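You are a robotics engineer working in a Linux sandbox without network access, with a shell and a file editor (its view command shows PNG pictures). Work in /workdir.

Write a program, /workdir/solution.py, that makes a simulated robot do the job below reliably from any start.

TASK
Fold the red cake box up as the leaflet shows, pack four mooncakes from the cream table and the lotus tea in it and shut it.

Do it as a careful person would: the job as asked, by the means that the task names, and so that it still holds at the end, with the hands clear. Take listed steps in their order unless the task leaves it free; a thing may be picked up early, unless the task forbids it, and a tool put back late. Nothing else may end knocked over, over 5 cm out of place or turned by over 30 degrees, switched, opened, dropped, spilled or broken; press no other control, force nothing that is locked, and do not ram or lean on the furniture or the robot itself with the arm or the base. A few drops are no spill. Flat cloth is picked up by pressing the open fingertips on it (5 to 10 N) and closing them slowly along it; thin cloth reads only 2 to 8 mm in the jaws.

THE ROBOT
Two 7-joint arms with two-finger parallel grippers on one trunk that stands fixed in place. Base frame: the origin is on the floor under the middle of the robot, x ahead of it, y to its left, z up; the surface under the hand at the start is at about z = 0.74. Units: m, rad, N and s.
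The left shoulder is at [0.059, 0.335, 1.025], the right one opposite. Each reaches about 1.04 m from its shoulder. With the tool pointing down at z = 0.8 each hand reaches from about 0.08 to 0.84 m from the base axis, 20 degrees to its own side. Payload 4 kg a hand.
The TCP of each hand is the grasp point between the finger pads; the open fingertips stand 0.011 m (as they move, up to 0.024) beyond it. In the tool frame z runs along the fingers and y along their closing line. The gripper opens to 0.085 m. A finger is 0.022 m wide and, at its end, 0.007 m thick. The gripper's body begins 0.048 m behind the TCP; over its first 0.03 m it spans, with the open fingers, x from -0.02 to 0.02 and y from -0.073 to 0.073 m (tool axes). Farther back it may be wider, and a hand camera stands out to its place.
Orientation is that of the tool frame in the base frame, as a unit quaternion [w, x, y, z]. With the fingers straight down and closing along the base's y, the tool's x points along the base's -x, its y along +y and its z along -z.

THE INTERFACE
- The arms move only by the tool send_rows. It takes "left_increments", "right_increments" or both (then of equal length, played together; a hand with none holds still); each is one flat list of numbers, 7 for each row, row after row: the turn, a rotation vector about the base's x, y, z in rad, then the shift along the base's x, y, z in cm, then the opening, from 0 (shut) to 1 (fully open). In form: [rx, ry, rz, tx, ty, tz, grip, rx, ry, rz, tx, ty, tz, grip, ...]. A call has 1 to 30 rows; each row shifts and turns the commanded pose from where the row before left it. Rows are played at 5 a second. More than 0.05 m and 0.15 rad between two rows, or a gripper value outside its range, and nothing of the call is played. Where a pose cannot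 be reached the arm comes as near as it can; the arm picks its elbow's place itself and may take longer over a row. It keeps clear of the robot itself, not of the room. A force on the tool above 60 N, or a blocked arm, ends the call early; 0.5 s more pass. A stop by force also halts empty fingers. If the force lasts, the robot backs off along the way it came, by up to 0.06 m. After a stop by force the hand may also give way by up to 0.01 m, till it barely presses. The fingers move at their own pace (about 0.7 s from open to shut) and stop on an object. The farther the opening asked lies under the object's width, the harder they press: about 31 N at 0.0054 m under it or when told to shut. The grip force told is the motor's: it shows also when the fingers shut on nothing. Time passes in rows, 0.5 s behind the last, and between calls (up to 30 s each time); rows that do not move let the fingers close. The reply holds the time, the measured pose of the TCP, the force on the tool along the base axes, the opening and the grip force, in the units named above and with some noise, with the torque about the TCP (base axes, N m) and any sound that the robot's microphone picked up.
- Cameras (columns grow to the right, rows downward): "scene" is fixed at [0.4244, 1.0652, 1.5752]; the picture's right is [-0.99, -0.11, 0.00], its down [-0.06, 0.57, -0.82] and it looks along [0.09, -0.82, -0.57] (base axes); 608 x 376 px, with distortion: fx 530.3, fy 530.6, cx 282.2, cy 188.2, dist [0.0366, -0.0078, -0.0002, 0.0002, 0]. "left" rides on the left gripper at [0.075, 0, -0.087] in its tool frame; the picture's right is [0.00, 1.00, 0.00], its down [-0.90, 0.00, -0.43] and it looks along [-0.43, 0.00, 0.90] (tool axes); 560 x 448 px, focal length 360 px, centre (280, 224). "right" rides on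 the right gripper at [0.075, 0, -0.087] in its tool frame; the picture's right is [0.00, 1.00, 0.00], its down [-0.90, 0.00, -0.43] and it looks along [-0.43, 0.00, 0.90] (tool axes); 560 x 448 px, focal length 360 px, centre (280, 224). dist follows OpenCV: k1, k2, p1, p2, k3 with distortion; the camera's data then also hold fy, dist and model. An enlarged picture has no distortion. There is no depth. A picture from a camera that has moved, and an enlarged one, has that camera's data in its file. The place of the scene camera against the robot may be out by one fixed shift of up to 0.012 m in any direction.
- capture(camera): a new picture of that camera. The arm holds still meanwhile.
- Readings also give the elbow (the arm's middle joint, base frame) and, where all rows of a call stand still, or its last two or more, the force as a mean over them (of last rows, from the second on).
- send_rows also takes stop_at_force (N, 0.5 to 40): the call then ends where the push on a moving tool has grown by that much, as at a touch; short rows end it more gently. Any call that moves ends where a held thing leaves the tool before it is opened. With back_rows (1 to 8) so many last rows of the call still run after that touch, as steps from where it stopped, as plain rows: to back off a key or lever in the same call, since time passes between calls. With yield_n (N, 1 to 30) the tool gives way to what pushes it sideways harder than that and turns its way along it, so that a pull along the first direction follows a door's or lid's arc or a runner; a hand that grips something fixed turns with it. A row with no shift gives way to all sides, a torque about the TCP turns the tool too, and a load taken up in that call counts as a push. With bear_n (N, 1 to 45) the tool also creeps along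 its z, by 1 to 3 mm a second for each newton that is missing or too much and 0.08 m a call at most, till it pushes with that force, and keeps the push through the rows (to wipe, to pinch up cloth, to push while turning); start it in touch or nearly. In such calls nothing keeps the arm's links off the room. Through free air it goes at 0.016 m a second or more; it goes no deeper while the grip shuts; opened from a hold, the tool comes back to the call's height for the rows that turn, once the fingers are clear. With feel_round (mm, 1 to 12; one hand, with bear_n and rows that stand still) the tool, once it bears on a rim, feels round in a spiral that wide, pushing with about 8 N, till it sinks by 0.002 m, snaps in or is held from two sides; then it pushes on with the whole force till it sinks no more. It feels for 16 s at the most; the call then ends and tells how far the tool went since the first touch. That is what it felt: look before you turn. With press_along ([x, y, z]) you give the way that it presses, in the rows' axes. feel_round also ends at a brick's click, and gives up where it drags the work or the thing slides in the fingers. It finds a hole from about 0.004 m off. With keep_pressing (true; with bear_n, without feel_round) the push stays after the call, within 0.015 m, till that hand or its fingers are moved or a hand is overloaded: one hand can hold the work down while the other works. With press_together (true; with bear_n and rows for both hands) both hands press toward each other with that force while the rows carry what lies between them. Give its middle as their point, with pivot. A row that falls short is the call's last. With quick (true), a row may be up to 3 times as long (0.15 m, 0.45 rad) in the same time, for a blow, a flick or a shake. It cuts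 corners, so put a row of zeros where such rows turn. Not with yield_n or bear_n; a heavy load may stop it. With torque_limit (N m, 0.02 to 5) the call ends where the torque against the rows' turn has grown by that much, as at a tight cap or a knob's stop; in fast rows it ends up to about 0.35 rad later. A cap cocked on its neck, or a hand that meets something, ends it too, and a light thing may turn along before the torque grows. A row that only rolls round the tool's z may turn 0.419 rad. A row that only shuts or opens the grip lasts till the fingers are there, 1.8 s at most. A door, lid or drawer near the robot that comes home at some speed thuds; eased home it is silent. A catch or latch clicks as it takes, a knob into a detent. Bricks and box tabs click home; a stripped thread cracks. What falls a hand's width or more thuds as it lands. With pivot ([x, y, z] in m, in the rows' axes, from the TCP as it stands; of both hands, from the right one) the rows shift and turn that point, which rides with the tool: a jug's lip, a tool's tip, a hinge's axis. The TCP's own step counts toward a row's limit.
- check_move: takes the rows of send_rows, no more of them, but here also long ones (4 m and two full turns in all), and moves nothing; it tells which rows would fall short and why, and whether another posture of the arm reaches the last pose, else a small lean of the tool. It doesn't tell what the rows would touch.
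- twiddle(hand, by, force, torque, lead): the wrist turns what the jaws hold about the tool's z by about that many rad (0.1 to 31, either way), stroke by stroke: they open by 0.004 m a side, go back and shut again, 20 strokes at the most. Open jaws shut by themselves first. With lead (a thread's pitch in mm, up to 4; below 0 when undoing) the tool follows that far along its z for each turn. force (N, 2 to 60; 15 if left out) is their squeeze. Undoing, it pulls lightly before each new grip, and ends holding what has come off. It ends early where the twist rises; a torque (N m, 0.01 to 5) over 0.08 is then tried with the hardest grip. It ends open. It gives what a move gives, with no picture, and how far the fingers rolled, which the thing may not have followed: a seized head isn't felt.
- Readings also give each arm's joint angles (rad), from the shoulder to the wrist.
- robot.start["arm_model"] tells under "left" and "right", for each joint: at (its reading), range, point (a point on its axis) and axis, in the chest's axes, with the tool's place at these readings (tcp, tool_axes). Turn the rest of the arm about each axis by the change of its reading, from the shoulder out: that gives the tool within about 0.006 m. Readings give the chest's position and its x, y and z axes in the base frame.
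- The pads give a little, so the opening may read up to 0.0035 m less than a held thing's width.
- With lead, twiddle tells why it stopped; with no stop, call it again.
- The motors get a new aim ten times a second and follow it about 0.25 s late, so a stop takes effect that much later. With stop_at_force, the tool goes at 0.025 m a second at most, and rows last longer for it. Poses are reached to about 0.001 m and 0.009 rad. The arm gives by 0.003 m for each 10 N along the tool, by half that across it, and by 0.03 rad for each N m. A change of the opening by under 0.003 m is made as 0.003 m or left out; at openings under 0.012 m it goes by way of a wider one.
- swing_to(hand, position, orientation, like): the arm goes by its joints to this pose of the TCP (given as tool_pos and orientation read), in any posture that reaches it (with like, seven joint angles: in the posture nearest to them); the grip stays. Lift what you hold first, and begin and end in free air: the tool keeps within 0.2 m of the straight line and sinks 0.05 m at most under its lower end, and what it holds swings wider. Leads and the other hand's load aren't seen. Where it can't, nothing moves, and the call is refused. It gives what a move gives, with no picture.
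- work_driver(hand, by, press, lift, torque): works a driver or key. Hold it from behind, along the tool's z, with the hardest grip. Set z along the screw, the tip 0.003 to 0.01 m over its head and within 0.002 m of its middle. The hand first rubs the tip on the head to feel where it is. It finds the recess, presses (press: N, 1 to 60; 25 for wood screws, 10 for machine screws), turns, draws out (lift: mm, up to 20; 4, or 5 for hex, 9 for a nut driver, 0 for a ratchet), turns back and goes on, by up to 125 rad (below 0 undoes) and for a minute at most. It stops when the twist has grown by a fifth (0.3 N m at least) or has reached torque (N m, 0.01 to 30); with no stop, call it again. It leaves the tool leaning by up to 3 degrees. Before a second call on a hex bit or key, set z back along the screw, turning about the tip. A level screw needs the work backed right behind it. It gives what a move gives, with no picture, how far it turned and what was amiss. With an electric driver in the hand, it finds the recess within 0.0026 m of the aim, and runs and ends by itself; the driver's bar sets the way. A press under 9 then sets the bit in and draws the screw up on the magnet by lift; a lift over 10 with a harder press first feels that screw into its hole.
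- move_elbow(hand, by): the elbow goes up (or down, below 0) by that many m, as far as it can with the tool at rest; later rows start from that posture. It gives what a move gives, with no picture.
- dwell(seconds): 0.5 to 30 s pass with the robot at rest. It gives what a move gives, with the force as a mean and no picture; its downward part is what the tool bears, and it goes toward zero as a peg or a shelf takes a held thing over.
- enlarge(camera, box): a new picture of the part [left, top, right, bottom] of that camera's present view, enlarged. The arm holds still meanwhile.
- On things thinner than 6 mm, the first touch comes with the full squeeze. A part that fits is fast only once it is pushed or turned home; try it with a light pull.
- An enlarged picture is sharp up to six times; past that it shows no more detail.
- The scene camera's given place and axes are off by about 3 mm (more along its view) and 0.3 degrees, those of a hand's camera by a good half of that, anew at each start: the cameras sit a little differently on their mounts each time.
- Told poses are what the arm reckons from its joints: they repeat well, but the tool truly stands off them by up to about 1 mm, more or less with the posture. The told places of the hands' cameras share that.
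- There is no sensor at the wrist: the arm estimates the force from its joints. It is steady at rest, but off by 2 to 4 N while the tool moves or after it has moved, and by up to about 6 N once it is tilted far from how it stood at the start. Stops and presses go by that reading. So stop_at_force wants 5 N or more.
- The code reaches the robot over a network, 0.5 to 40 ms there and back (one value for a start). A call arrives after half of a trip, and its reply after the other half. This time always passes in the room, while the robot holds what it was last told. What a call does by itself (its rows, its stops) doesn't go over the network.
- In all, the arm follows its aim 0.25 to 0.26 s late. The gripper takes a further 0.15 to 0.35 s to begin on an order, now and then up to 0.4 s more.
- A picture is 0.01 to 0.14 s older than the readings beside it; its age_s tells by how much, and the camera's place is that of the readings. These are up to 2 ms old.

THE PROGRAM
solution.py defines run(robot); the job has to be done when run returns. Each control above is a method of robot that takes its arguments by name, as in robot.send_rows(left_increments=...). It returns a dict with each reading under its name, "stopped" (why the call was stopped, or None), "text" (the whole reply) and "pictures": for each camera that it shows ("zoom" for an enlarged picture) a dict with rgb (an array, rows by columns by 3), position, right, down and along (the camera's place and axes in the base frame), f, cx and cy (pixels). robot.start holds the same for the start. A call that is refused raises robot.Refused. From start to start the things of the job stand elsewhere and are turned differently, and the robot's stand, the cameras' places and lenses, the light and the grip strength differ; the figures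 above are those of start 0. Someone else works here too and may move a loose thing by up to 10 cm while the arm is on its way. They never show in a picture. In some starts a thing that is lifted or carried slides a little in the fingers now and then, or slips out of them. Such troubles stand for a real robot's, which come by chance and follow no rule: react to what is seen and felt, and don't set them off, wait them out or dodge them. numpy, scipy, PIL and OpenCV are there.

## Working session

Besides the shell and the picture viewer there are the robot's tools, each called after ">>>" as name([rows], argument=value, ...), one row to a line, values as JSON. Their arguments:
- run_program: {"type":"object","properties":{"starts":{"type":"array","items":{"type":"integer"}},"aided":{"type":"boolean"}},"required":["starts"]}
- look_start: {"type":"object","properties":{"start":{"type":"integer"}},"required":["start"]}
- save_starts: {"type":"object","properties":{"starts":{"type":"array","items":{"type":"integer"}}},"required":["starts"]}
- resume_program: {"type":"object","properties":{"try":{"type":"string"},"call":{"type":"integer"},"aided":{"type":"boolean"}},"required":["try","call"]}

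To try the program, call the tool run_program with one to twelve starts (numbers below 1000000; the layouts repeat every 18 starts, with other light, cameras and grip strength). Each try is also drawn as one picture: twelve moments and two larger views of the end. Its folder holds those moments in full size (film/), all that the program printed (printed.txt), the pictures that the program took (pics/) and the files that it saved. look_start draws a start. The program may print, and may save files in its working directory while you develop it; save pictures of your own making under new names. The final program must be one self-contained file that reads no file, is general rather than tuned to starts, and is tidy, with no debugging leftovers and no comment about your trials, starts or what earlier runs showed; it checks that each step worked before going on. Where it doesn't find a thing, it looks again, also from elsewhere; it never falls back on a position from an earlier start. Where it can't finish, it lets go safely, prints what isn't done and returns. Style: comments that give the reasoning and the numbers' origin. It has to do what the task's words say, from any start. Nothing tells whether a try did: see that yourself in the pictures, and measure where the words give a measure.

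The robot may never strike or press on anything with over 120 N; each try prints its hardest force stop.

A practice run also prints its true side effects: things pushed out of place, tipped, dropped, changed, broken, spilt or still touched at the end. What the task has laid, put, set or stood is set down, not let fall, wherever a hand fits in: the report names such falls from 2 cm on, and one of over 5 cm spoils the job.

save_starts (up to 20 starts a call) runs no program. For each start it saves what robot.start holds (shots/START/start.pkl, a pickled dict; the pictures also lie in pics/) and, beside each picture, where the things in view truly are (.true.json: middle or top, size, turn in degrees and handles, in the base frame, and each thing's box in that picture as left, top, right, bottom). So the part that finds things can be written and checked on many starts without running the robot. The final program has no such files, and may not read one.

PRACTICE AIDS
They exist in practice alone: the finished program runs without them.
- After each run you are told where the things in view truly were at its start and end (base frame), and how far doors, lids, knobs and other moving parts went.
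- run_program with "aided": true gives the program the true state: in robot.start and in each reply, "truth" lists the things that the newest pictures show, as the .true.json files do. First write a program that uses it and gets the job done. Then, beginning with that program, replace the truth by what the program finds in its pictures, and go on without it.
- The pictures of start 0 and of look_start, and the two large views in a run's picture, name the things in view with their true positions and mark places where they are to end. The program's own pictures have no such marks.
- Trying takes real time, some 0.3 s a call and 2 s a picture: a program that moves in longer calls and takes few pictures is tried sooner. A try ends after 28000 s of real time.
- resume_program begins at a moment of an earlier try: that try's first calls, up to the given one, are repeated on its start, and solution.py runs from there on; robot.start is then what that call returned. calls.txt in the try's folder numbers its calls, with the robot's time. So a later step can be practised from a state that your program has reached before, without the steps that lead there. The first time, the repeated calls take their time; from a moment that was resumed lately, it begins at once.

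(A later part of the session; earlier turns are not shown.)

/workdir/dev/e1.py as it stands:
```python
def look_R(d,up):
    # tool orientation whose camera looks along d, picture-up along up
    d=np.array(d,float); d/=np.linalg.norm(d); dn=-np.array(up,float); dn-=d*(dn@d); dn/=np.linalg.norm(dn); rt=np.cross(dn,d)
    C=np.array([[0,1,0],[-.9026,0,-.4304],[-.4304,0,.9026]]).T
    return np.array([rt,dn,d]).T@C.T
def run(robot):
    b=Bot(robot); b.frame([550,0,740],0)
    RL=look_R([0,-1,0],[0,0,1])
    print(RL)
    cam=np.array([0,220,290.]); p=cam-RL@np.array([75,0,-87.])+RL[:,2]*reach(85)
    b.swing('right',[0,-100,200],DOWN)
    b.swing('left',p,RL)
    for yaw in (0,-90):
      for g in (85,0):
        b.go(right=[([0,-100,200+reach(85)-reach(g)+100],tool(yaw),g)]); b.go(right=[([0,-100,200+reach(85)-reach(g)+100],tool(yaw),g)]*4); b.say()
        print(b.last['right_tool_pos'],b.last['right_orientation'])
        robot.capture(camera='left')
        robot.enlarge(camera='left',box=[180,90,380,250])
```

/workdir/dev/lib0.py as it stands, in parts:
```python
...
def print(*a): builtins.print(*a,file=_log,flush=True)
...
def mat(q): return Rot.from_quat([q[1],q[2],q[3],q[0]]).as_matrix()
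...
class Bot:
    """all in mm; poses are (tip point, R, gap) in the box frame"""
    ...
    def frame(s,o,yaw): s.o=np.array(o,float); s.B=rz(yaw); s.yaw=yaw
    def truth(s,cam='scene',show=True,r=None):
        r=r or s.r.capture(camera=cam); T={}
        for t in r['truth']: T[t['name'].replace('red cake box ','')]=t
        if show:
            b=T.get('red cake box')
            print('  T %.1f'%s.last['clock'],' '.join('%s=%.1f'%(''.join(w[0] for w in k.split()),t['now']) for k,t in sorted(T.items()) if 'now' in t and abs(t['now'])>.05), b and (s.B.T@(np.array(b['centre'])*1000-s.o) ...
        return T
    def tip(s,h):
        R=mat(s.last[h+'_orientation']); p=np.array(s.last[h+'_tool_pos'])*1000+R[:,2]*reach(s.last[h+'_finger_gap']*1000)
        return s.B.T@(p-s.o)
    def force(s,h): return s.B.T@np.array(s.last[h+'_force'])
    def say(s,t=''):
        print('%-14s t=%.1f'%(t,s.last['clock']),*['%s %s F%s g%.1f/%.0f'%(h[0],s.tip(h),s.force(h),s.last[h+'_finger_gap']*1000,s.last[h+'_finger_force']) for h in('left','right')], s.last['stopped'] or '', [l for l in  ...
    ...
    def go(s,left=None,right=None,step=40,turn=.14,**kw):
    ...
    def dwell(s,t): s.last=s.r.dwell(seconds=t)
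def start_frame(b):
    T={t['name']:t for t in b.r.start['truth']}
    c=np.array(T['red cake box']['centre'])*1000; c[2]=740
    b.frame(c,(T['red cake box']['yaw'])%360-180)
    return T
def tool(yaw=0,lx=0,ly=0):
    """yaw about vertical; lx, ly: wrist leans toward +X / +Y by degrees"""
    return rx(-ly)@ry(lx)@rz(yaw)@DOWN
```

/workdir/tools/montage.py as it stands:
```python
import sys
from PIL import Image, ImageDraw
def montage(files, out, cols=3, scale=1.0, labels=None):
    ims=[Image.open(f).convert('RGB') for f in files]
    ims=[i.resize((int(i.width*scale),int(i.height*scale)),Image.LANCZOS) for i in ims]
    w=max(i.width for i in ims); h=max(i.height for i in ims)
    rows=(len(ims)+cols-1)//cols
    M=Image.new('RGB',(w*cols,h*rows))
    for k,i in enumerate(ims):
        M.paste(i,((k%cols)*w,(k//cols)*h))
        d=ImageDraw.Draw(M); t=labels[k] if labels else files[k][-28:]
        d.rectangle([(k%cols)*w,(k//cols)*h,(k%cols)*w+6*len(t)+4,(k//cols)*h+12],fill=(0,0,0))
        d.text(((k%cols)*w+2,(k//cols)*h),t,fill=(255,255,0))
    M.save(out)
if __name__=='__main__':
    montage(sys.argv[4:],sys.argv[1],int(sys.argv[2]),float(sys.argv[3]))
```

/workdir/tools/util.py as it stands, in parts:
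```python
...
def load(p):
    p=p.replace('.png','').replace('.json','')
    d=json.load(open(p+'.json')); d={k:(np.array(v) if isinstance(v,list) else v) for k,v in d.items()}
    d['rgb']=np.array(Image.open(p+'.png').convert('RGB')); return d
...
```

```bash
cd /workdir; d=$(ls -d runs/* | tail -1); cat $d/log.txt; python3 tools/montage.py view/a.png 4 0.85 $(ls $d/pics/*.png | tail -8)
```

```text
[[ 0.  -1.   0. ]
 [ 0.4  0.  -0.9]
 [ 0.9  0.   0.4]]
```

View /workdir/view/a.png

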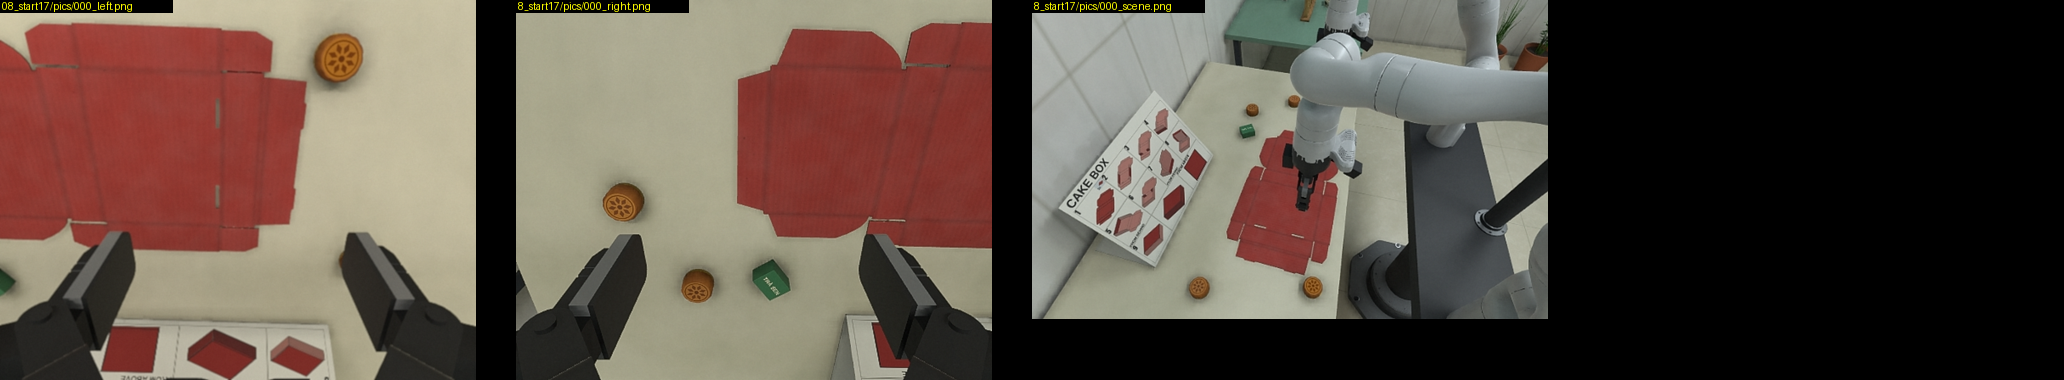

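```bash
cd /workdir; cat > dev/kin.py <<'EOF'
class Arm:
    def __init__(s,start,h):
        m=start['arm_model'][h]; s.q0=np.array(m['at']); s.lim=np.array(m['range']); A=np.array(start['chest axes']).T
        c=np.array(start['chest position'])
        s.pt=(np.array(m['point'])@A.T+c)*1000; s.ax=np.array(m['axis'])@A.T; s.ax/=np.linalg.norm(s.ax,axis=1)[:,None]
        s.p=(A@np.array(m['tcp'])+c)*1000; s.R=A@np.array(m['tool_axes']).T
    def fk(s,q):
        R=np.eye(3); t=np.zeros(3); P=[]; W=[]
        Rs=Rot.from_rotvec(s.ax*(q-s.q0)[:,None]).as_matrix()
        for i in range(7):
            P.append(R@s.pt[i]+t); W.append(R@s.ax[i])
            t=t+R@(s.pt[i]-Rs[i]@s.pt[i]); R=R@Rs[i]
        return R@s.p+t,R@s.R,np.array(P),np.array(W)
    def ik(s,p,R,q,n=60,margin=.05):
        q=np.array(q,float)
        for _ in range(n):
            p1,R1,P,W=s.fk(q)
            e=np.r_[(p-p1)/300,Rot.from_matrix(R@R1.T).as_rotvec()]
            if np.linalg.norm(e)<1e-3: return q
            J=np.r_[np.cross(W,p1-P).T/300,W.T]
            free=np.ones(7)
            for _ in range(2):
                Jf=J*free; d=Jf.T@np.linalg.solve(Jf@Jf.T+2e-3*np.eye(6),e)
                hit=((q<=s.lim[:,0]+margin)&(d<0))|((q>=s.lim[:,1]-margin)&(d>0))
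                if not hit.any(): break
                free[hit]=0
            q=np.clip(q+d*min(1,.4/np.abs(d).max()),s.lim[:,0]+margin,s.lim[:,1]-margin)
        return None
EOF
python3 - <<'EOF'
s=open('/workdir/dev/e1.py').read()
s=s.replace("look_R([0,-1,0],[0,0,1])","look_R([0,-1,0],[0,0,-1])").replace("box=[180,90,380,250]","box=[180,130,380,290]").replace("[0,220,290.]","[0,150,340.]")
open('/workdir/dev/e1.py','w').write(s)
import os; os.chdir('/tmp')
exec(open('/workdir/dev/lib0.py').read()); exec(open('/workdir/dev/kin.py').read()); exec(s)
import pickle; from builtins import print
st=pickle.load(open('/workdir/shots/17/start.pkl','rb'))
a=Arm(st,'left')
RL=look_R([0,-1,0],[0,0,-1]); p=np.array([550,150,740+340.])-RL@np.array([75,0,-87.])
np.set_printoptions(precision=2)
for k in range(6): print(p,a.ik(p,RL,a.q0+np.random.randn(7)*k*.4))
EOF
cat dev/lib0.py dev/e1.py > solution.py
```

```text
[ 550.     39.19 1110.25] None
[ 550.     39.19 1110.25] None
[ 550.     39.19 1110.25] None
[ 550.     39.19 1110.25] None
[ 550.     39.19 1110.25] None
[ 550.     39.19 1110.25] [-0.62  0.88 -1.27  1.5  -0.29  0.86 -1.71]
```

>>> run_program(starts=[17], aided=true)

```text
start 17: the program ran to its end; ended at 27 s after 18 calls; force stops 0; side effects: none; picture: runs/009_start17/film.png
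truly, at the start (base frame, m): red cake box middle [0.56, 0.101, 0.741], turned 178.0 degrees; mooncake middle [0.732, 0.393, 0.753], turned -93.0 degrees; red cake box inside top [0.56, 0.099, 0.743], turned 178.0 degrees; mooncake middle [0.628, -0.399, 0.753], turned -175.0 degrees; mooncake middle [0.783, -0.306, 0.753], turned 62.0 degrees; mooncake middle [0.44, 0.322, 0.753], turned -67.0 degrees; lotus tea middle [0.77, -0.187, 0.754], turned 34.0 degrees; red cake box front wall middle [0.564, 0.212, 0.741], turned to -0.0 degrees (shut 90.0, open 0.0); red cake box right front ear middle [0.434, 0.218, 0.741], turned to -0.0 degrees (shut 90.0, open 0.0); red cake box wall top middle [0.565, 0.239, 0.741], turned to -0.0 degrees (shut 90.0, open 0.0); red cake box inner wall middle [0.566, 0.266, 0.741], turned to -0.0 degrees (shut 90.0, open 0.0); red cake box lid flap middle [0.55, -0.216, 0.741], turned to 0.0 degrees (shut 90.0, open 0.0); red cake box right side middle [0.43, 0.105, 0.741], turned to 0.0 degrees (shut 90.0, open 0.0); red cake box lid middle [0.554, -0.115, 0.741], turned to 0.0 degrees (shut 90.0, open 0.0); red cake box right lid wing middle [0.433, -0.114, 0.741], turned to 0.0 degrees (shut 90.0, open 0.0); red cake box left front ear middle [0.695, 0.209, 0.741], turned to -0.0 degrees (shut 90.0, open 0.0)
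truly, at the end (base frame, m): red cake box middle [0.56, 0.101, 0.741], turned 178.0 degrees; mooncake middle [0.732, 0.393, 0.753], turned -93.0 degrees; red cake box inside top [0.56, 0.099, 0.743], turned 178.0 degrees; mooncake middle [0.628, -0.399, 0.753], turned -175.0 degrees; mooncake middle [0.783, -0.306, 0.753], turned 62.0 degrees; mooncake middle [0.44, 0.322, 0.753], turned -67.0 degrees; lotus tea middle [0.77, -0.187, 0.754], turned 34.0 degrees; red cake box lid middle [0.554, -0.115, 0.741], turned to 0.0 degrees (shut 90.0, open 0.0); red cake box back wall middle [0.557, -0.01, 0.741], turned to -0.0 degrees (shut 90.0, open 0.0); red cake box lid flap middle [0.55, -0.216, 0.741], turned to 0.0 degrees (shut 90.0, open 0.0); red cake box right lid wing middle [0.433, -0.114, 0.741], turned to 0.0 degrees (shut 90.0, open 0.0); red cake box left lid wing middle [0.674, -0.122, 0.741], turned to 0.0 degrees (shut 90.0, open 0.0); red cake box right back ear middle [0.427, -0.005, 0.741], turned to 0.0 degrees (shut 90.0, open 0.0); red cake box left back ear middle [0.687, -0.013, 0.741], turned to 0.0 degrees (shut 90.0, open 0.0); red cake box right side middle [0.43, 0.105, 0.741], turned to 0.0 degrees (shut 90.0, open 0.0); red cake box left side middle [0.691, 0.097, 0.741], turned to 0.0 degrees (shut 90.0, open 0.0)
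truly, parts that move: red cake box front wall turns from 90 (shut) to 0 (open) degrees: -0 at the start, -0 to -0 on the way, -0 at the end; red cake box right front ear turns from 90 (shut) to 0 (open) degrees: -0 at the start, -0 to -0 on the way, -0 at the end; red cake box wall top turns from 90 (shut) to 0 (open) degrees: -0 at the start, -0 to -0 on the way, -0 at the end; red cake box inner wall turns from 90 (shut) to 0 (open) degrees: -0 at the start, -0 to -0 on the way, -0 at the end; red cake box lid flap turns from 90 (shut) to 0 (open) degrees: 0 at the start, 0 to 0 on the way, 0 at the end; red cake box right side turns from 90 (shut) to 0 (open) degrees: 0 at the start, 0 to 0 on the way, 0 at the end; red cake box lid turns from 90 (shut) to 0 (open) degrees: 0 at the start, 0 to 0 on the way, 0 at the end; red cake box right lid wing turns from 90 (shut) to 0 (open) degrees: 0 at the start, 0 to 0 on the way, 0 at the end
```

```bash
cd /workdir; d=$(ls -d runs/* | tail -1); cat $d/log.txt; python3 tools/montage.py view/a.png 4 0.85 $(ls $d/pics/*.png | tail -8)
```

```text
[[ 0.   1.   0. ]
 [ 0.4  0.  -0.9]
 [-0.9  0.  -0.4]]
               t=16.0 l [ -0.4  29.  365.4] F[-0.4  1.5  0.1] g85.3/0 r [  -0.1 -100.   299.9] F[ 1.2 -0.1 -0.8] g85.3/0  
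[0.5499, -0.1, 1.0508] [0.0, 0.002, 1.0, 0.002]
               t=19.3 l [ -0.4  29.  365.4] F[-0.4  1.5  0. ] g85.3/0 r [ -0.1 -99.9 286.7] F[ 1.4 -0.2 -0.9] g0.0/35  
[0.5499, -0.1, 1.0509] [0.0, 0.002, 1.0, 0.002]
               t=23.6 l [ -0.4  29.  365.4] F[-0.4  1.5  0. ] g85.3/0 r [  0.2 -99.7 300.4] F[ 1.3 -0.3 -1.4] g85.3/0  
[0.5502, -0.0997, 1.0513] [-0.001, 0.708, 0.707, -0.001]
               t=26.8 l [ -0.4  29.  365.4] F[-0.4  1.5  0. ] g85.3/0 r [  0.1 -99.7 287.2] F[ 1.2 -0.4 -1.1] g0.0/35  
[0.5502, -0.0997, 1.0514] [-0.001, 0.708, 0.707, -0.001]
```

View /workdir/view/a.png

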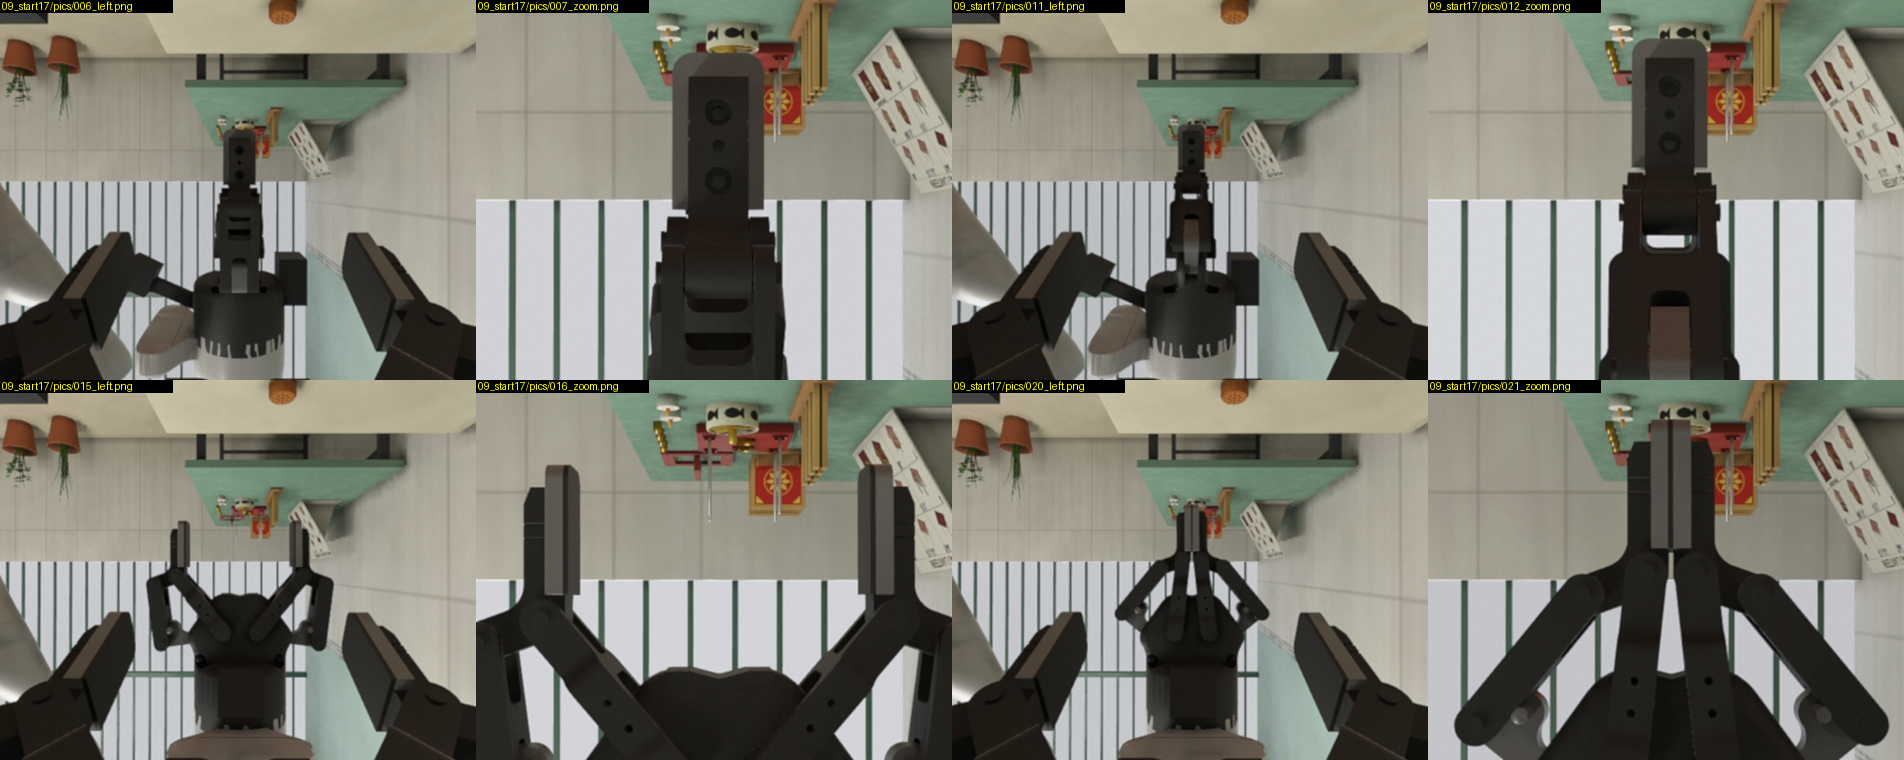

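```bash
cd /workdir; cat > dev/e1.py <<'EOF'
def run(robot):
    b=Bot(robot); start_frame(b)
    RL=tool(0,0,25); lean=5; RR=tool(-90,-lean,0)
    def P(x,z,y=-50):  # inner bottom edge of the outer pad
        return (np.array([x,y,z])+42.5*np.array([np.cos(np.radians(lean)),0,np.sin(np.radians(lean))]),RR,85)
    b.go(left=[([0,90,60],RL,0)],right=[P(-162,150)]); b.say('above')
    b.go(left=[([0,70,10],RL,0)],right=[P(-162,10)]); b.say('near')
    b.go(left=[([0,70,-10],RL,0)],right=[P(-162,0)],step=3); b.say('press')
    b.go(right=[P(-146,0.5)],step=2); b.say('edge')
    b.truth('right')
    def arc(a,r=39): return P(-106.5-r*np.cos(np.radians(a)),r*np.sin(np.radians(a)))
    b.go(right=[arc(a) for a in (5,10,15,20,25)],step=4); b.say('arc'); b.truth('right')
    b.go(right=[arc(a) for a in (30,35,40,45)],step=4); b.say('arc'); b.truth('right')
    for x in (-124,-108,-94,-84):
        b.go(right=[P(x,30)],step=4); b.say('push'); b.truth('right')
        b.go(right=[P(x-32,30)],step=8); b.say('back'); b.truth('right')
    b.dwell(5); b.truth('right')
    b.dwell(20); b.truth('right')
EOF
cat dev/lib0.py dev/e1.py > solution.py
```

```text
(no output)
```

>>> run_program(starts=[17], aided=true)

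```text
start 17: the program ran to its end; ended at 54 s after 29 calls; force stops 0; side effects: cake box is still touched; picture: runs/010_start17/film.png
truly, at the start (base frame, m): red cake box middle [0.56, 0.101, 0.741], turned 178.0 degrees; mooncake middle [0.732, 0.393, 0.753], turned -93.0 degrees; red cake box inside top [0.56, 0.099, 0.743], turned 178.0 degrees; mooncake middle [0.628, -0.399, 0.753], turned -175.0 degrees; mooncake middle [0.783, -0.306, 0.753], turned 62.0 degrees; mooncake middle [0.44, 0.322, 0.753], turned -67.0 degrees; lotus tea middle [0.77, -0.187, 0.754], turned 34.0 degrees; red cake box front wall middle [0.564, 0.212, 0.741], turned to -0.0 degrees (shut 90.0, open 0.0); red cake box right front ear middle [0.434, 0.218, 0.741], turned to -0.0 degrees (shut 90.0, open 0.0); red cake box wall top middle [0.565, 0.239, 0.741], turned to -0.0 degrees (shut 90.0, open 0.0); red cake box inner wall middle [0.566, 0.266, 0.741], turned to -0.0 degrees (shut 90.0, open 0.0); red cake box lid flap middle [0.55, -0.216, 0.741], turned to 0.0 degrees (shut 90.0, open 0.0); red cake box right side middle [0.43, 0.105, 0.741], turned to 0.0 degrees (shut 90.0, open 0.0); red cake box lid middle [0.554, -0.115, 0.741], turned to 0.0 degrees (shut 90.0, open 0.0); red cake box right lid wing middle [0.433, -0.114, 0.741], turned to 0.0 degrees (shut 90.0, open 0.0); red cake box left front ear middle [0.695, 0.209, 0.741], turned to -0.0 degrees (shut 90.0, open 0.0)
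truly, at the end (base frame, m): red cake box middle [0.561, 0.101, 0.741], turned 178.0 degrees; mooncake middle [0.732, 0.393, 0.753], turned -93.0 degrees; red cake box inside top [0.561, 0.099, 0.743], turned 178.0 degrees; mooncake middle [0.628, -0.399, 0.753], turned -175.0 degrees; mooncake middle [0.783, -0.306, 0.753], turned 62.0 degrees; mooncake middle [0.44, 0.322, 0.753], turned -67.0 degrees; lotus tea middle [0.77, -0.187, 0.754], turned 34.0 degrees; red cake box front wall middle [0.565, 0.211, 0.741], turned to 0.0 degrees (shut 90.0, open 0.0); red cake box wall top middle [0.566, 0.239, 0.741], turned to -0.0 degrees (shut 90.0, open 0.0); red cake box right side middle [0.431, 0.105, 0.741], turned to 0.0 degrees (shut 90.0, open 0.0); red cake box inner wall middle [0.567, 0.266, 0.742], turned to -0.0 degrees (shut 90.0, open 0.0); red cake box right back ear middle [0.427, -0.005, 0.742], turned to 0.0 degrees (shut 90.0, open 0.0); red cake box back wall middle [0.558, -0.01, 0.741], turned to -0.0 degrees (shut 90.0, open 0.0); red cake box right front ear middle [0.434, 0.217, 0.742], turned to 0.0 degrees (shut 90.0, open 0.0); red cake box left front ear middle [0.695, 0.209, 0.741], turned to 0.0 degrees (shut 90.0, open 0.0); red cake box left side middle [0.692, 0.096, 0.741], turned to 0.0 degrees (shut 90.0, open 0.0)
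truly, parts that move: red cake box front wall turns from 90 (shut) to 0 (open) degrees: -0 at the start, -0 to -0 on the way, 0 at the end; red cake box right front ear turns from 90 (shut) to 0 (open) degrees: -0 at the start, -0 to -0 on the way, 0 at the end; red cake box wall top turns from 90 (shut) to 0 (open) degrees: -0 at the start, -0 to -0 on the way, -0 at the end; red cake box inner wall turns from 90 (shut) to 0 (open) degrees: -0 at the start, -0 to -0 on the way, -0 at the end; red cake box lid flap turns from 90 (shut) to 0 (open) degrees: 0 at the start, 0 to 0 on the way, 0 at the end; red cake box right side turns from 90 (shut) to 0 (open) degrees: 0 at the start, 0 to 0 on the way, 0 at the end; red cake box lid turns from 90 (shut) to 0 (open) degrees: 0 at the start, 0 to 0 on the way, 0 at the end; red cake box right lid wing turns from 90 (shut) to 0 (open) degrees: 0 at the start, 0 to 0 on the way, 0 at the end
```

```bash
cd /workdir; d=$(ls -d runs/* | tail -1); cat $d/log.txt
```

```text
above          t=3.1 l [-0.7 90.6 60.1] F[ 0.1  2.  -0.2] g0.0/35 r [-119.9  -50.4  153.4] F[-0.1  0.2 -1.6] g85.3/0  
near           t=4.4 l [-1.  70.   9.8] F[-1.2  1.5  0.1] g0.0/36 r [-119.4  -50.    14.2] F[1.3 0.  0.1] g85.3/0  
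press          t=6.3 l [-0.5 70.1  3.1] F[-8.1  4.9 28.4] g0.0/35 r [-119.9  -50.1    4.4] F[ 0.7  0.1 -0.3] g85.3/0  
edge           t=8.6 l [-0.5 70.1  3.1] F[-8.   4.8 28.5] g0.0/35 r [-105.1  -49.8    6.3] F[-1.8  0.8  2.3] g85.3/0  
  T 8.6  (array([1., 0., 1.]), 178.0, 0)
arc            t=10.2 l [-0.4 70.1  3.1] F[-8.   4.9 28.5] g0.0/35 r [-99.5 -50.6  21.5] F[ 0.8 -0.4 -0.9] g85.3/0  
  T 10.2  (array([1., 0., 1.]), 178.0, 0)
arc            t=11.7 l [-0.4 70.1  3.1] F[-8.   4.8 28.6] g0.0/35 r [-90.9 -50.8  32.4] F[ 1.1 -0.6 -1.3] g85.3/0  
  T 11.7  (array([1., 0., 1.]), 178.0, 0)
push           t=12.8 l [-0.4 70.1  3.1] F[-8.   4.8 28.6] g0.0/36 r [-81.5 -50.8  34.7] F[ 1.3  0.  -1.4] g85.3/0  
  T 12.8  (array([1., 0., 1.]), 178.0, 0)
back           t=14.2 l [-0.4 70.1  3.1] F[-7.8  4.8 28.6] g0.0/35 r [-113.4  -50.8   34.5] F[ 0.6 -0.9 -0.7] g85.3/0  
  T 14.2  (array([1., 0., 1.]), 178.0, 0)
push           t=17.1 l [-0.3 70.   3.1] F[-7.8  4.7 28.6] g0.0/35 r [-65.8 -49.9  34.3] F[ 1.1 -0.9 -0.8] g85.3/0  
  T 17.1  (array([1., 0., 1.]), 178.0, 0)
back           t=18.4 l [-0.3 70.   3.1] F[-7.6  4.6 28.4] g0.0/36 r [-97.6 -50.3  34.4] F[ 0.9  0.7 -0.5] g85.3/0  
  T 18.4  (array([1., 0., 1.]), 178.0, 0)
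push           t=21.5 l [-0.2 70.   3.1] F[-7.7  4.6 28.3] g0.0/36 r [-52.1 -49.1  34.8] F[ 0.1 -0.4 -0.8] g85.3/0  
  T 21.5  (array([1., 0., 1.]), 178.0, 0)
back           t=23.0 l [-0.2 70.   3.1] F[-7.6  4.6 28.4] g0.0/36 r [-83.8 -49.6  34.9] F[ 0.8 -0.6 -1. ] g85.3/0  
  T 23.0  (array([1., 0., 1.]), 178.0, 0)
push           t=25.9 l [-0.1 69.9  3.1] F[-7.4  4.6 28.3] g0.0/35 r [-42.3 -49.8  34.6] F[ 0.5 -0.7  0.1] g85.3/0  
  T 25.9  (array([1., 0., 1.]), 178.0, 0)
back           t=27.4 l [-0.1 69.9  3.1] F[-7.4  4.5 28.4] g0.0/35 r [-74.2 -49.3  34.9] F[ 1.4  0.  -1.1] g85.3/0  
  T 27.4  (array([1., 0., 1.]), 178.0, 0)
  T 33.0  (array([1., 0., 1.]), 178.0, 0)
  T 53.5  (array([1., 0., 1.]), 178.0, 0)
```

```bash
cd /workdir; cat > dev/e1.py <<'EOF'
def run(robot):
    b=Bot(robot); start_frame(b)
    b.go(left=[([0,300,250],tool(),0)])
    def touch(p,R,g,name):
        # lowest corner by a box model
        c=np.array([[sx*11,sy*(g/2+7),0] for sx in(-1,1) for sy in(-1,1)])@R.T; d=-c[:,2].min()
        b.go(right=[([p[0],p[1],d+12],R,g)]); b.go(right=[([p[0],p[1],d+4],R,g)],step=4)
        b.go(right=[([p[0],p[1],d+p[2]-3.5],R,g)],step=2)
        Rm=b.B.T@mat(b.last['right_orientation']); c=np.array([[sx*11,sy*(g/2+7),0] for sx in(-1,1) for sy in(-1,1)])@Rm.T
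        print(name,'tip z %.1f corner z %.1f'%(b.tip('right')[2],b.tip('right')[2]+c[:,2].min()),b.force('right'))
        b.go(right=[([p[0],p[1],d+15],R,g)])
    b.go(right=[([-20,-380,100],tool(),0)])
    for g in (0,85):
        touch([-20,-380,0],tool(),g,'table g%d'%g)
        touch([-20,-280,2],tool(),g,'card g%d'%g)
        for a in (10,20,35):
            touch([-20,-390,-1],tool(0,0,-a),g,'table g%d about x %d'%(g,a))
        for a in (10,20,35):
            touch([-20,-390,-1],tool(0,-a,0),g,'table g%d about y %d'%(g,a))
    b.go(right=[([-20,-380,100],tool(),0)])
    # a level look at the card's edge
    robot.enlarge(camera='right',box=[200,60,360,188])
EOF
cat dev/lib0.py dev/e1.py > solution.py
```

```text
(no output)
```

>>> run_program(starts=[17], aided=true)

```text
start 17: the program ran to its end; ended at 75 s after 68 calls; force stops 0; side effects: none; picture: runs/011_start17/film.png
truly, at the start (base frame, m): red cake box middle [0.56, 0.101, 0.741], turned 178.0 degrees; mooncake middle [0.732, 0.393, 0.753], turned -93.0 degrees; red cake box inside top [0.56, 0.099, 0.743], turned 178.0 degrees; mooncake middle [0.628, -0.399, 0.753], turned -175.0 degrees; mooncake middle [0.783, -0.306, 0.753], turned 62.0 degrees; mooncake middle [0.44, 0.322, 0.753], turned -67.0 degrees; lotus tea middle [0.77, -0.187, 0.754], turned 34.0 degrees; red cake box front wall middle [0.564, 0.212, 0.741], turned to -0.0 degrees (shut 90.0, open 0.0); red cake box right front ear middle [0.434, 0.218, 0.741], turned to -0.0 degrees (shut 90.0, open 0.0); red cake box wall top middle [0.565, 0.239, 0.741], turned to -0.0 degrees (shut 90.0, open 0.0); red cake box inner wall middle [0.566, 0.266, 0.741], turned to -0.0 degrees (shut 90.0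, open 0.0); red cake box lid flap middle [0.55, -0.216, 0.741], turned to 0.0 degrees (shut 90.0, open 0.0); red cake box right side middle [0.43, 0.105, 0.741], turned to 0.0 degrees (shut 90.0, open 0.0); red cake box lid middle [0.554, -0.115, 0.741], turned to 0.0 degrees (shut 90.0, open 0.0); red cake box right lid wing middle [0.433, -0.114, 0.741], turned to 0.0 degrees (shut 90.0, open 0.0); red cake box left front ear middle [0.695, 0.209, 0.741], turned to -0.0 degrees (shut 90.0, open 0.0)
truly, at the end (base frame, m): red cake box middle [0.56, 0.101, 0.742], turned 178.0 degrees; mooncake middle [0.732, 0.393, 0.753], turned -93.0 degrees; red cake box inside top [0.56, 0.099, 0.743], turned 178.0 degrees; mooncake middle [0.628, -0.399, 0.753], turned -175.0 degrees; mooncake middle [0.783, -0.306, 0.753], turned 62.0 degrees; mooncake middle [0.44, 0.322, 0.753], turned -67.0 degrees; lotus tea middle [0.77, -0.187, 0.754], turned 34.0 degrees; red cake box lid flap middle [0.55, -0.216, 0.742], turned to 0.0 degrees (shut 90.0, open 0.0); red cake box lid middle [0.553, -0.115, 0.741], turned to 0.0 degrees (shut 90.0, open 0.0); red cake box right lid wing middle [0.433, -0.114, 0.742], turned to 0.0 degrees (shut 90.0, open 0.0); red cake box left lid wing middle [0.674, -0.122, 0.742], turned to 0.0 degrees (shut 90.0, open 0.0); red cake box back wall middle [0.557, -0.01, 0.742], turned to -0.0 degrees (shut 90.0, open 0.0); red cake box inner wall middle [0.566, 0.266, 0.741], turned to 0.0 degrees (shut 90.0, open 0.0); red cake box right back ear middle [0.426, -0.005, 0.742], turned to 0.0 degrees (shut 90.0, open 0.0); red cake box wall top middle [0.565, 0.239, 0.741], turned to 0.0 degrees (shut 90.0, open 0.0); red cake box left back ear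 middle [0.687, -0.014, 0.742], turned to 0.0 degrees (shut 90.0, open 0.0)
truly, parts that move: red cake box front wall turns from 90 (shut) to 0 (open) degrees: -0 at the start, -0 to -0 on the way, 0 at the end; red cake box right front ear turns from 90 (shut) to 0 (open) degrees: -0 at the start, -0 to -0 on the way, -0 at the end; red cake box wall top turns from 90 (shut) to 0 (open) degrees: -0 at the start, -0 to -0 on the way, 0 at the end; red cake box inner wall turns from 90 (shut) to 0 (open) degrees: -0 at the start, -0 to -0 on the way, 0 at the end; red cake box lid flap turns from 90 (shut) to 0 (open) degrees: 0 at the start, 0 to 0 on the way, 0 at the end; red cake box right side turns from 90 (shut) to 0 (open) degrees: 0 at the start, 0 to 0 on the way, 0 at the end; red cake box lid turns from 90 (shut) to 0 (open) degrees: 0 at the start, 0 to 0 on the way, 0 at the end; red cake box right lid wing turns from 90 (shut) to 0 (open) degrees: 0 at the start, 0 to 0 on the way, 0 at the end
```

```bash
cd /workdir; d=$(ls -d runs/* | tail -1); cat $d/log.txt
```

```text
table g0 tip z -0.3 corner z -0.4 [-1.2 -0.6  6.6]
card g0 tip z 2.6 corner z 2.5 [ 0.2 -1.1  7.5]
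table g0 about x 10 tip z 0.3 corner z -0.9 [-1.6 -0.8  9.1]
table g0 about x 20 tip z 1.1 corner z -1.3 [-0.3  1.6  8.3]
table g0 about x 35 tip z 2.5 corner z -1.6 [1.1 0.9 9.4]
table g0 about y 10 tip z 1.4 corner z -0.5 [-1.8 -0.5  8.5]
table g0 about y 20 tip z 3.3 corner z -0.4 [-1.7 -0.9  8.6]
table g0 about y 35 tip z 6.1 corner z -0.3 [-3.9 -2.3  8.3]
table g85 tip z 1.0 corner z 0.3 [-0.2  1.4  6.7]
card g85 tip z 2.7 corner z 2.7 [-1.4 -0.   7.2]
table g85 about x 10 tip z 7.0 corner z -1.1 [ 1.2 -1.7  6.4]
table g85 about x 20 tip z 15.1 corner z -1.5 [ 2.1 -1.6  6.3]
table g85 about x 35 tip z 25.6 corner z -2.5 [ 2.  -0.2  6.3]
table g85 about y 10 tip z 2.1 corner z 0.1 [-1.2 -1.1  6.9]
table g85 about y 20 tip z 3.8 corner z -0.1 [-1.1 -1.1  9.3]
table g85 about y 35 tip z 6.4 corner z -0.0 [-3.1 -2.9  8.5]
```

```bash
cd /workdir; cat > dev/e1.py <<'EOF'
def run(robot):
    b=Bot(robot); start_frame(b)
    RL=tool(0,0,25)
    b.go(left=[([0,90,60],RL,0)]); b.go(left=[([0,70,10],RL,0)]); b.go(left=[([0,70,-10],RL,0)],step=3)
    def trial(name,R,g,off,push,speed,y=-30,down=1.5):
        # off: contact point in the tool frame from the tip centre
        o=R@np.array(off,float)
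        def P(x,z): return (np.array([x,y,z])-o,R,g)
        b.go(right=[P(-165,40)]); b.go(right=[P(-165,6)]); b.go(right=[P(-165,-3)],step=3)
        z0=b.tip('right')[2]+o[2]; f0=b.force('right')
        b.go(right=[P(-153.5+push,z0-down)],step=3); f1=b.force('right'); t1=b.tip('right')+o
        r=47-push
        b.go(right=[P(-106.5-np.sqrt(r*r-z*z),z+z0) for z in (4,8,12,16)],step=speed)
        print(name,'z0 %.1f'%z0,f0,'edge',t1,f1,'end',b.force('right')); T=b.truth('right')
        b.go(right=[P(-165,20)]); T=b.truth('right')
        if T.get('right side',{}).get('now',0)>1:
            b.go(right=[P(-165,50),P(-135,50),P(-140,20)]); b.go(right=[P(-142,1)],step=5); b.go(right=[P(-142,40)]); b.truth('right')
    for lean in (0,4):
        trial('narrow lean%d'%lean,tool(0,-lean,0),0,[-11,0,0],7,2)
    trial('narrow fast',tool(0,-4,0),0,[-11,0,0],7,5)
    for lean in (3,10,25):
        R=tool(-90,-lean,0); s=-np.sign(R[0,1])
        trial('pad lean%d'%lean,R,85,[0,s*42.5,0],7,3,y=-50)
    R=tool(-90,-10,0); s=np.sign(R[0,1])
    trial('back lean10',R,0,[0,s*7,0],7,3,y=-50)
EOF
cat dev/lib0.py dev/e1.py > solution.py
```

```text
(no output)
```

>>> run_program(starts=[17], aided=true)

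```text
start 17: the program ran to its end; ended at 74 s after 71 calls; force stops 0; side effects: cake box is still touched; picture: runs/012_start17/film.png
truly, at the start (base frame, m): red cake box middle [0.56, 0.101, 0.741], turned 178.0 degrees; mooncake middle [0.732, 0.393, 0.753], turned -93.0 degrees; red cake box inside top [0.56, 0.099, 0.743], turned 178.0 degrees; mooncake middle [0.628, -0.399, 0.753], turned -175.0 degrees; mooncake middle [0.783, -0.306, 0.753], turned 62.0 degrees; mooncake middle [0.44, 0.322, 0.753], turned -67.0 degrees; lotus tea middle [0.77, -0.187, 0.754], turned 34.0 degrees; red cake box front wall middle [0.564, 0.212, 0.741], turned to -0.0 degrees (shut 90.0, open 0.0); red cake box right front ear middle [0.434, 0.218, 0.741], turned to -0.0 degrees (shut 90.0, open 0.0); red cake box wall top middle [0.565, 0.239, 0.741], turned to -0.0 degrees (shut 90.0, open 0.0); red cake box inner wall middle [0.566, 0.266, 0.741], turned to -0.0 degrees (shut 90.0, open 0.0); red cake box lid flap middle [0.55, -0.216, 0.741], turned to 0.0 degrees (shut 90.0, open 0.0); red cake box right side middle [0.43, 0.105, 0.741], turned to 0.0 degrees (shut 90.0, open 0.0); red cake box lid middle [0.554, -0.115, 0.741], turned to 0.0 degrees (shut 90.0, open 0.0); red cake box right lid wing middle [0.433, -0.114, 0.741], turned to 0.0 degrees (shut 90.0, open 0.0); red cake box left front ear middle [0.695, 0.209, 0.741], turned to -0.0 degrees (shut 90.0, open 0.0)
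truly, at the end (base frame, m): red cake box middle [0.565, 0.1, 0.741], turned 179.0 degrees; mooncake middle [0.732, 0.393, 0.753], turned -93.0 degrees; red cake box inside top [0.565, 0.099, 0.743], turned 179.0 degrees; mooncake middle [0.628, -0.399, 0.753], turned -175.0 degrees; mooncake middle [0.783, -0.306, 0.753], turned 62.0 degrees; mooncake middle [0.44, 0.322, 0.753], turned -67.0 degrees; lotus tea middle [0.77, -0.187, 0.754], turned 34.0 degrees; red cake box front wall middle [0.567, 0.211, 0.742], turned to 0.0 degrees (shut 90.0, open 0.0); red cake box wall top middle [0.568, 0.238, 0.742], turned to -0.0 degrees (shut 90.0, open 0.0); red cake box right side middle [0.434, 0.103, 0.741], turned to -0.0 degrees (shut 90.0, open 0.0); red cake box inner wall middle [0.568, 0.265, 0.742], turned to -0.0 degrees (shut 90.0, open 0.0); red cake box right back ear middle [0.432, -0.007, 0.742], turned to 0.0 degrees (shut 90.0, open 0.0); red cake box right front ear middle [0.437, 0.215, 0.742], turned to 0.0 degrees (shut 90.0, open 0.0); red cake box left front ear middle [0.698, 0.21, 0.742], turned to 0.0 degrees (shut 90.0, open 0.0); red cake box left side middle [0.696, 0.098, 0.742], turned to 0.0 degrees (shut 90.0, open 0.0); red cake box right lid wing middle [0.44, -0.117, 0.742], turned to 0.0 degrees (shut 90.0, open 0.0)
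truly, parts that move: red cake box front wall turns from 90 (shut) to 0 (open) degrees: -0 at the start, -0 to -0 on the way, 0 at the end; red cake box right front ear turns from 90 (shut) to 0 (open) degrees: -0 at the start, -0 to -0 on the way, 0 at the end; red cake box wall top turns from 90 (shut) to 0 (open) degrees: -0 at the start, -0 to -0 on the way, -0 at the end; red cake box inner wall turns from 90 (shut) to 0 (open) degrees: -0 at the start, -0 to -0 on the way, -0 at the end; red cake box lid flap turns from 90 (shut) to 0 (open) degrees: 0 at the start, 0 to 0 on the way, 0 at the end; red cake box right side turns from 90 (shut) to 0 (open) degrees: 0 at the start, 0 to 1.2 on the way, -0 at the end; red cake box lid turns from 90 (shut) to 0 (open) degrees: 0 at the start, 0 to 0 on the way, 0 at the end; red cake box right lid wing turns from 90 (shut) to 0 (open) degrees: 0 at the start, 0 to 0 on the way, 0 at the end
```

```bash
cd /workdir; d=$(ls -d runs/* | tail -1); cat $d/log.txt
```

```text
narrow lean0 z0 -0.3 [-1.4 -1.8  3.8] edge [-151.5  -30.9   -0.3] [-6.3 -1.7  2.3] end [ 0.9 -0.4  0.2]
  T 15.4 rs=0.9 (array([5. , 0.2, 1. ]), 179.0, 0)
  T 16.3 rs=0.9 (array([5. , 0.2, 1. ]), 179.0, 0)
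narrow lean4 z0 1.3 [-0.2 -1.7  8.7] edge [-149.6  -29.     0.9] [-2.2 -0.3  4.4] end [ 0.4 -0.7 -0.8]
  T 23.7 rs=1.2 (array([5. , 0.2, 1. ]), 179.0, 0)
  T 24.4 rs=1.2 (array([5. , 0.2, 1. ]), 179.0, 0)
  T 27.6  (array([5. , 0.2, 1. ]), 179.0, 0)
narrow fast z0 1.1 [-1.9 -4.  10.8] edge [-149.5  -29.     1. ] [-2.9 -1.   4.3] end [-0.1 -0.7 -0.8]
  T 33.8 rs=1.1 (array([ 5. , -0.8,  1. ]), 179.0, 0)
  T 34.5 rs=1.1 (array([ 5. , -0.8,  1. ]), 179.0, 0)
  T 37.7  (array([ 5. , -0.8,  1. ]), 179.0, 0)
pad lean3 z0 -0.3 [-0.7 -1.8  6.3] edge [-148.6  -49.4   -0.1] [-2.3 -0.3  2.7] end [ 0.5 -0.4 -1.2]
  T 46.5 rs=0.9 (array([ 5. , -0.8,  1. ]), 179.0, 0)
  T 47.2 rs=0.9 (array([ 5. , -0.8,  1. ]), 179.0, 0)
pad lean10 z0 0.2 [-1.6 -1.8  4.8] edge [-148.5  -49.2    0.3] [-1.9 -0.3  3. ] end [-0.8 -0.9 -0.2]
  T 53.8 rs=1.1 (array([ 5. , -0.8,  1. ]), 179.0, 0)
  T 54.7 rs=1.1 (array([ 5. , -0.8,  1. ]), 179.0, 0)
  T 57.8  (array([ 5. , -0.8,  1. ]), 179.0, 0)
pad lean25 z0 -0.7 [-2.4 -2.   3.7] edge [-150.4  -49.3   -0.9] [-4.5 -0.7  5.1] end [-0.7 -1.7 -1.2]
  T 64.8  (array([ 5. , -0.8,  1. ]), 179.0, 0)
  T 65.6  (array([ 5. , -0.8,  1. ]), 179.0, 0)
back lean10 z0 1.4 [-2.2 -3.3  9.7] edge [-150.4  -49.5    1.5] [-2.7 -0.2  4. ] end [ 0.7  0.1 -2. ]
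  T 72.9  (array([ 5. , -0.8,  1. ]), 179.0, 0)
  T 73.8  (array([ 5. , -0.8,  1. ]), 179.0, 0)
```

```bash
cd /workdir; cat > dev/e1.py <<'EOF'
def run(robot):
    b=Bot(robot); start_frame(b)
    RL=tool(0,0,25)
    b.go(left=[([0,0,60],RL,0)]); b.go(left=[([0,-60,10],RL,0)]); b.go(left=[([0,-60,-1],RL,0)],step=3); b.say('press')
    b.go(left=[([-35,-60,-1],RL,0)],step=4); b.say('drag'); T=b.truth()
    b.go(left=[([-35,-60,30],RL,0)])
    c=np.array(T['red cake box']['centre'])*1000; c[2]=740; b.frame(c,T['red cake box']['yaw']%360-180)
    b.go(left=[([-20,70,10],RL,0)]); b.go(left=[([-20,70,-6],RL,0)],step=3); b.say('hold')
    R=tool(0,-30,0); o=R@np.array([-11,0,0])
    def P(x,z): return (np.array([x,-40,z])-o,R,0)
    b.go(right=[P(-170,100)]); b.go(right=[P(-170,-8)]); b.go(right=[P(-152,-8)],step=4); b.say('under')
    for x,z in((-148,-6),(-147,-1),(-146,4),(-143,10),(-135,18),(-125,24),(-115,28),(-105,30)):
        b.go(right=[P(x,z)],step=2); b.say('up'); b.truth('right')
    b.go(right=[P(-150,10)],step=8); b.say('back'); b.truth('right')
    for x in (-95,-85,-75):
        b.go(right=[P(-135,25),P(x,25)],step=6); b.say('push'); b.truth('right')
        b.go(right=[P(-140,25)],step=8); b.say('back'); b.truth('right')
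    b.dwell(5); b.truth('right')
    b.dwell(30); b.truth('right')
EOF
cat dev/lib0.py dev/e1.py > solution.py
```

```text
(no output)
```

>>> run_program(starts=[0], aided=true)

```text
start 0: the program ran to its end; ended at 80 s after 45 calls; force stops 0; side effects: cake box is still touched; picture: runs/013_start0/film.png
truly, at the start (base frame, m): red cake box middle [0.47, -0.036, 0.741], turned 178.0 degrees; mooncake middle [0.672, -0.312, 0.753], turned 13.0 degrees; red cake box inside top [0.47, -0.038, 0.743], turned 178.0 degrees; mooncake middle [0.484, -0.451, 0.753], turned -40.0 degrees; mooncake middle [0.463, 0.234, 0.753], turned -55.0 degrees; mooncake middle [0.596, 0.363, 0.753], turned -36.0 degrees; lotus tea middle [0.708, -0.171, 0.754], turned -85.0 degrees; red cake box left lid wing middle [0.583, -0.26, 0.741], turned to 0.0 degrees (shut 90.0, open 0.0); red cake box lid middle [0.462, -0.252, 0.741], turned to 0.0 degrees (shut 90.0, open 0.0); red cake box lid flap middle [0.458, -0.353, 0.741], turned to 0.0 degrees (shut 90.0, open 0.0); red cake box back wall middle [0.466, -0.147, 0.741], turned to -0.0 degrees (shut 90.0, open 0.0); red cake box left back ear middle [0.597, -0.151, 0.741], turned to 0.0 degrees (shut 90.0, open 0.0); red cake box inner wall middle [0.477, 0.129, 0.741], turned to -0.0 degrees (shut 90.0, open 0.0); red cake box wall top middle [0.476, 0.102, 0.741], turned to -0.0 degrees (shut 90.0, open 0.0); red cake box front wall middle [0.475, 0.075, 0.741], turned to -0.0 degrees (shut 90.0, open 0.0); red cake box right lid wing middle [0.342, -0.251, 0.741], turned to 0.0 degrees (shut 90.0, open 0.0)
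truly, at the end (base frame, m): red cake box middle [0.466, -0.028, 0.741], turned -169.0 degrees; mooncake middle [0.672, -0.312, 0.753], turned 13.0 degrees; red cake box inside top [0.466, -0.03, 0.743], turned -169.0 degrees; mooncake middle [0.484, -0.451, 0.753], turned -40.0 degrees; mooncake middle [0.463, 0.234, 0.753], turned -55.0 degrees; mooncake middle [0.596, 0.363, 0.753], turned -36.0 degrees; lotus tea middle [0.708, -0.171, 0.754], turned -85.0 degrees; red cake box front wall middle [0.445, 0.081, 0.742], turned to 0.7 degrees (shut 90.0, open 0.0); red cake box wall top middle [0.44, 0.107, 0.742], turned to -0.0 degrees (shut 90.0, open 0.0); red cake box right side middle [0.343, -0.052, 0.757], turned to 40.3 degrees (shut 90.0, open 0.0); red cake box inner wall middle [0.435, 0.134, 0.742], turned to -0.0 degrees (shut 90.0, open 0.0); red cake box right front ear middle [0.323, 0.059, 0.758], turned to 1.3 degrees (shut 90.0, open 0.0); red cake box right back ear middle [0.364, -0.16, 0.757], turned to 0.0 degrees (shut 90.0, open 0.0); red cake box left front ear middle [0.573, 0.107, 0.742], turned to 1.0 degrees (shut 90.0, open 0.0); red cake box left side middle [0.594, -0.004, 0.742], turned to 0.0 degrees (shut 90.0, open 0.0); red cake box back wall middle [0.487, -0.137, 0.741], turned to -0.0 degrees (shut 90.0, open 0.0)
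truly, parts that move: red cake box left lid wing turns from 90 (shut) to 0 (open) degrees: 0 at the start, 0 to 0 on the way, 0 at the end; red cake box lid turns from 90 (shut) to 0 (open) degrees: 0 at the start, 0 to 0 on the way, 0 at the end; red cake box lid flap turns from 90 (shut) to 0 (open) degrees: 0 at the start, 0 to 0 on the way, 0 at the end; red cake box back wall turns from 90 (shut) to 0 (open) degrees: -0 at the start, -1.4 to -0 on the way, -0 at the end; red cake box left back ear turns from 90 (shut) to 0 (open) degrees: 0 at the start, 0 to 0 on the way, 0 at the end; red cake box inner wall turns from 90 (shut) to 0 (open) degrees: -0 at the start, -0 to -0 on the way, -0 at the end; red cake box wall top turns from 90 (shut) to 0 (open) degrees: -0 at the start, -0 to -0 on the way, -0 at the end; red cake box front wall turns from 90 (shut) to 0 (open) degrees: -0 at the start, -0 to 2.1 on the way, 0.7 at the end
```

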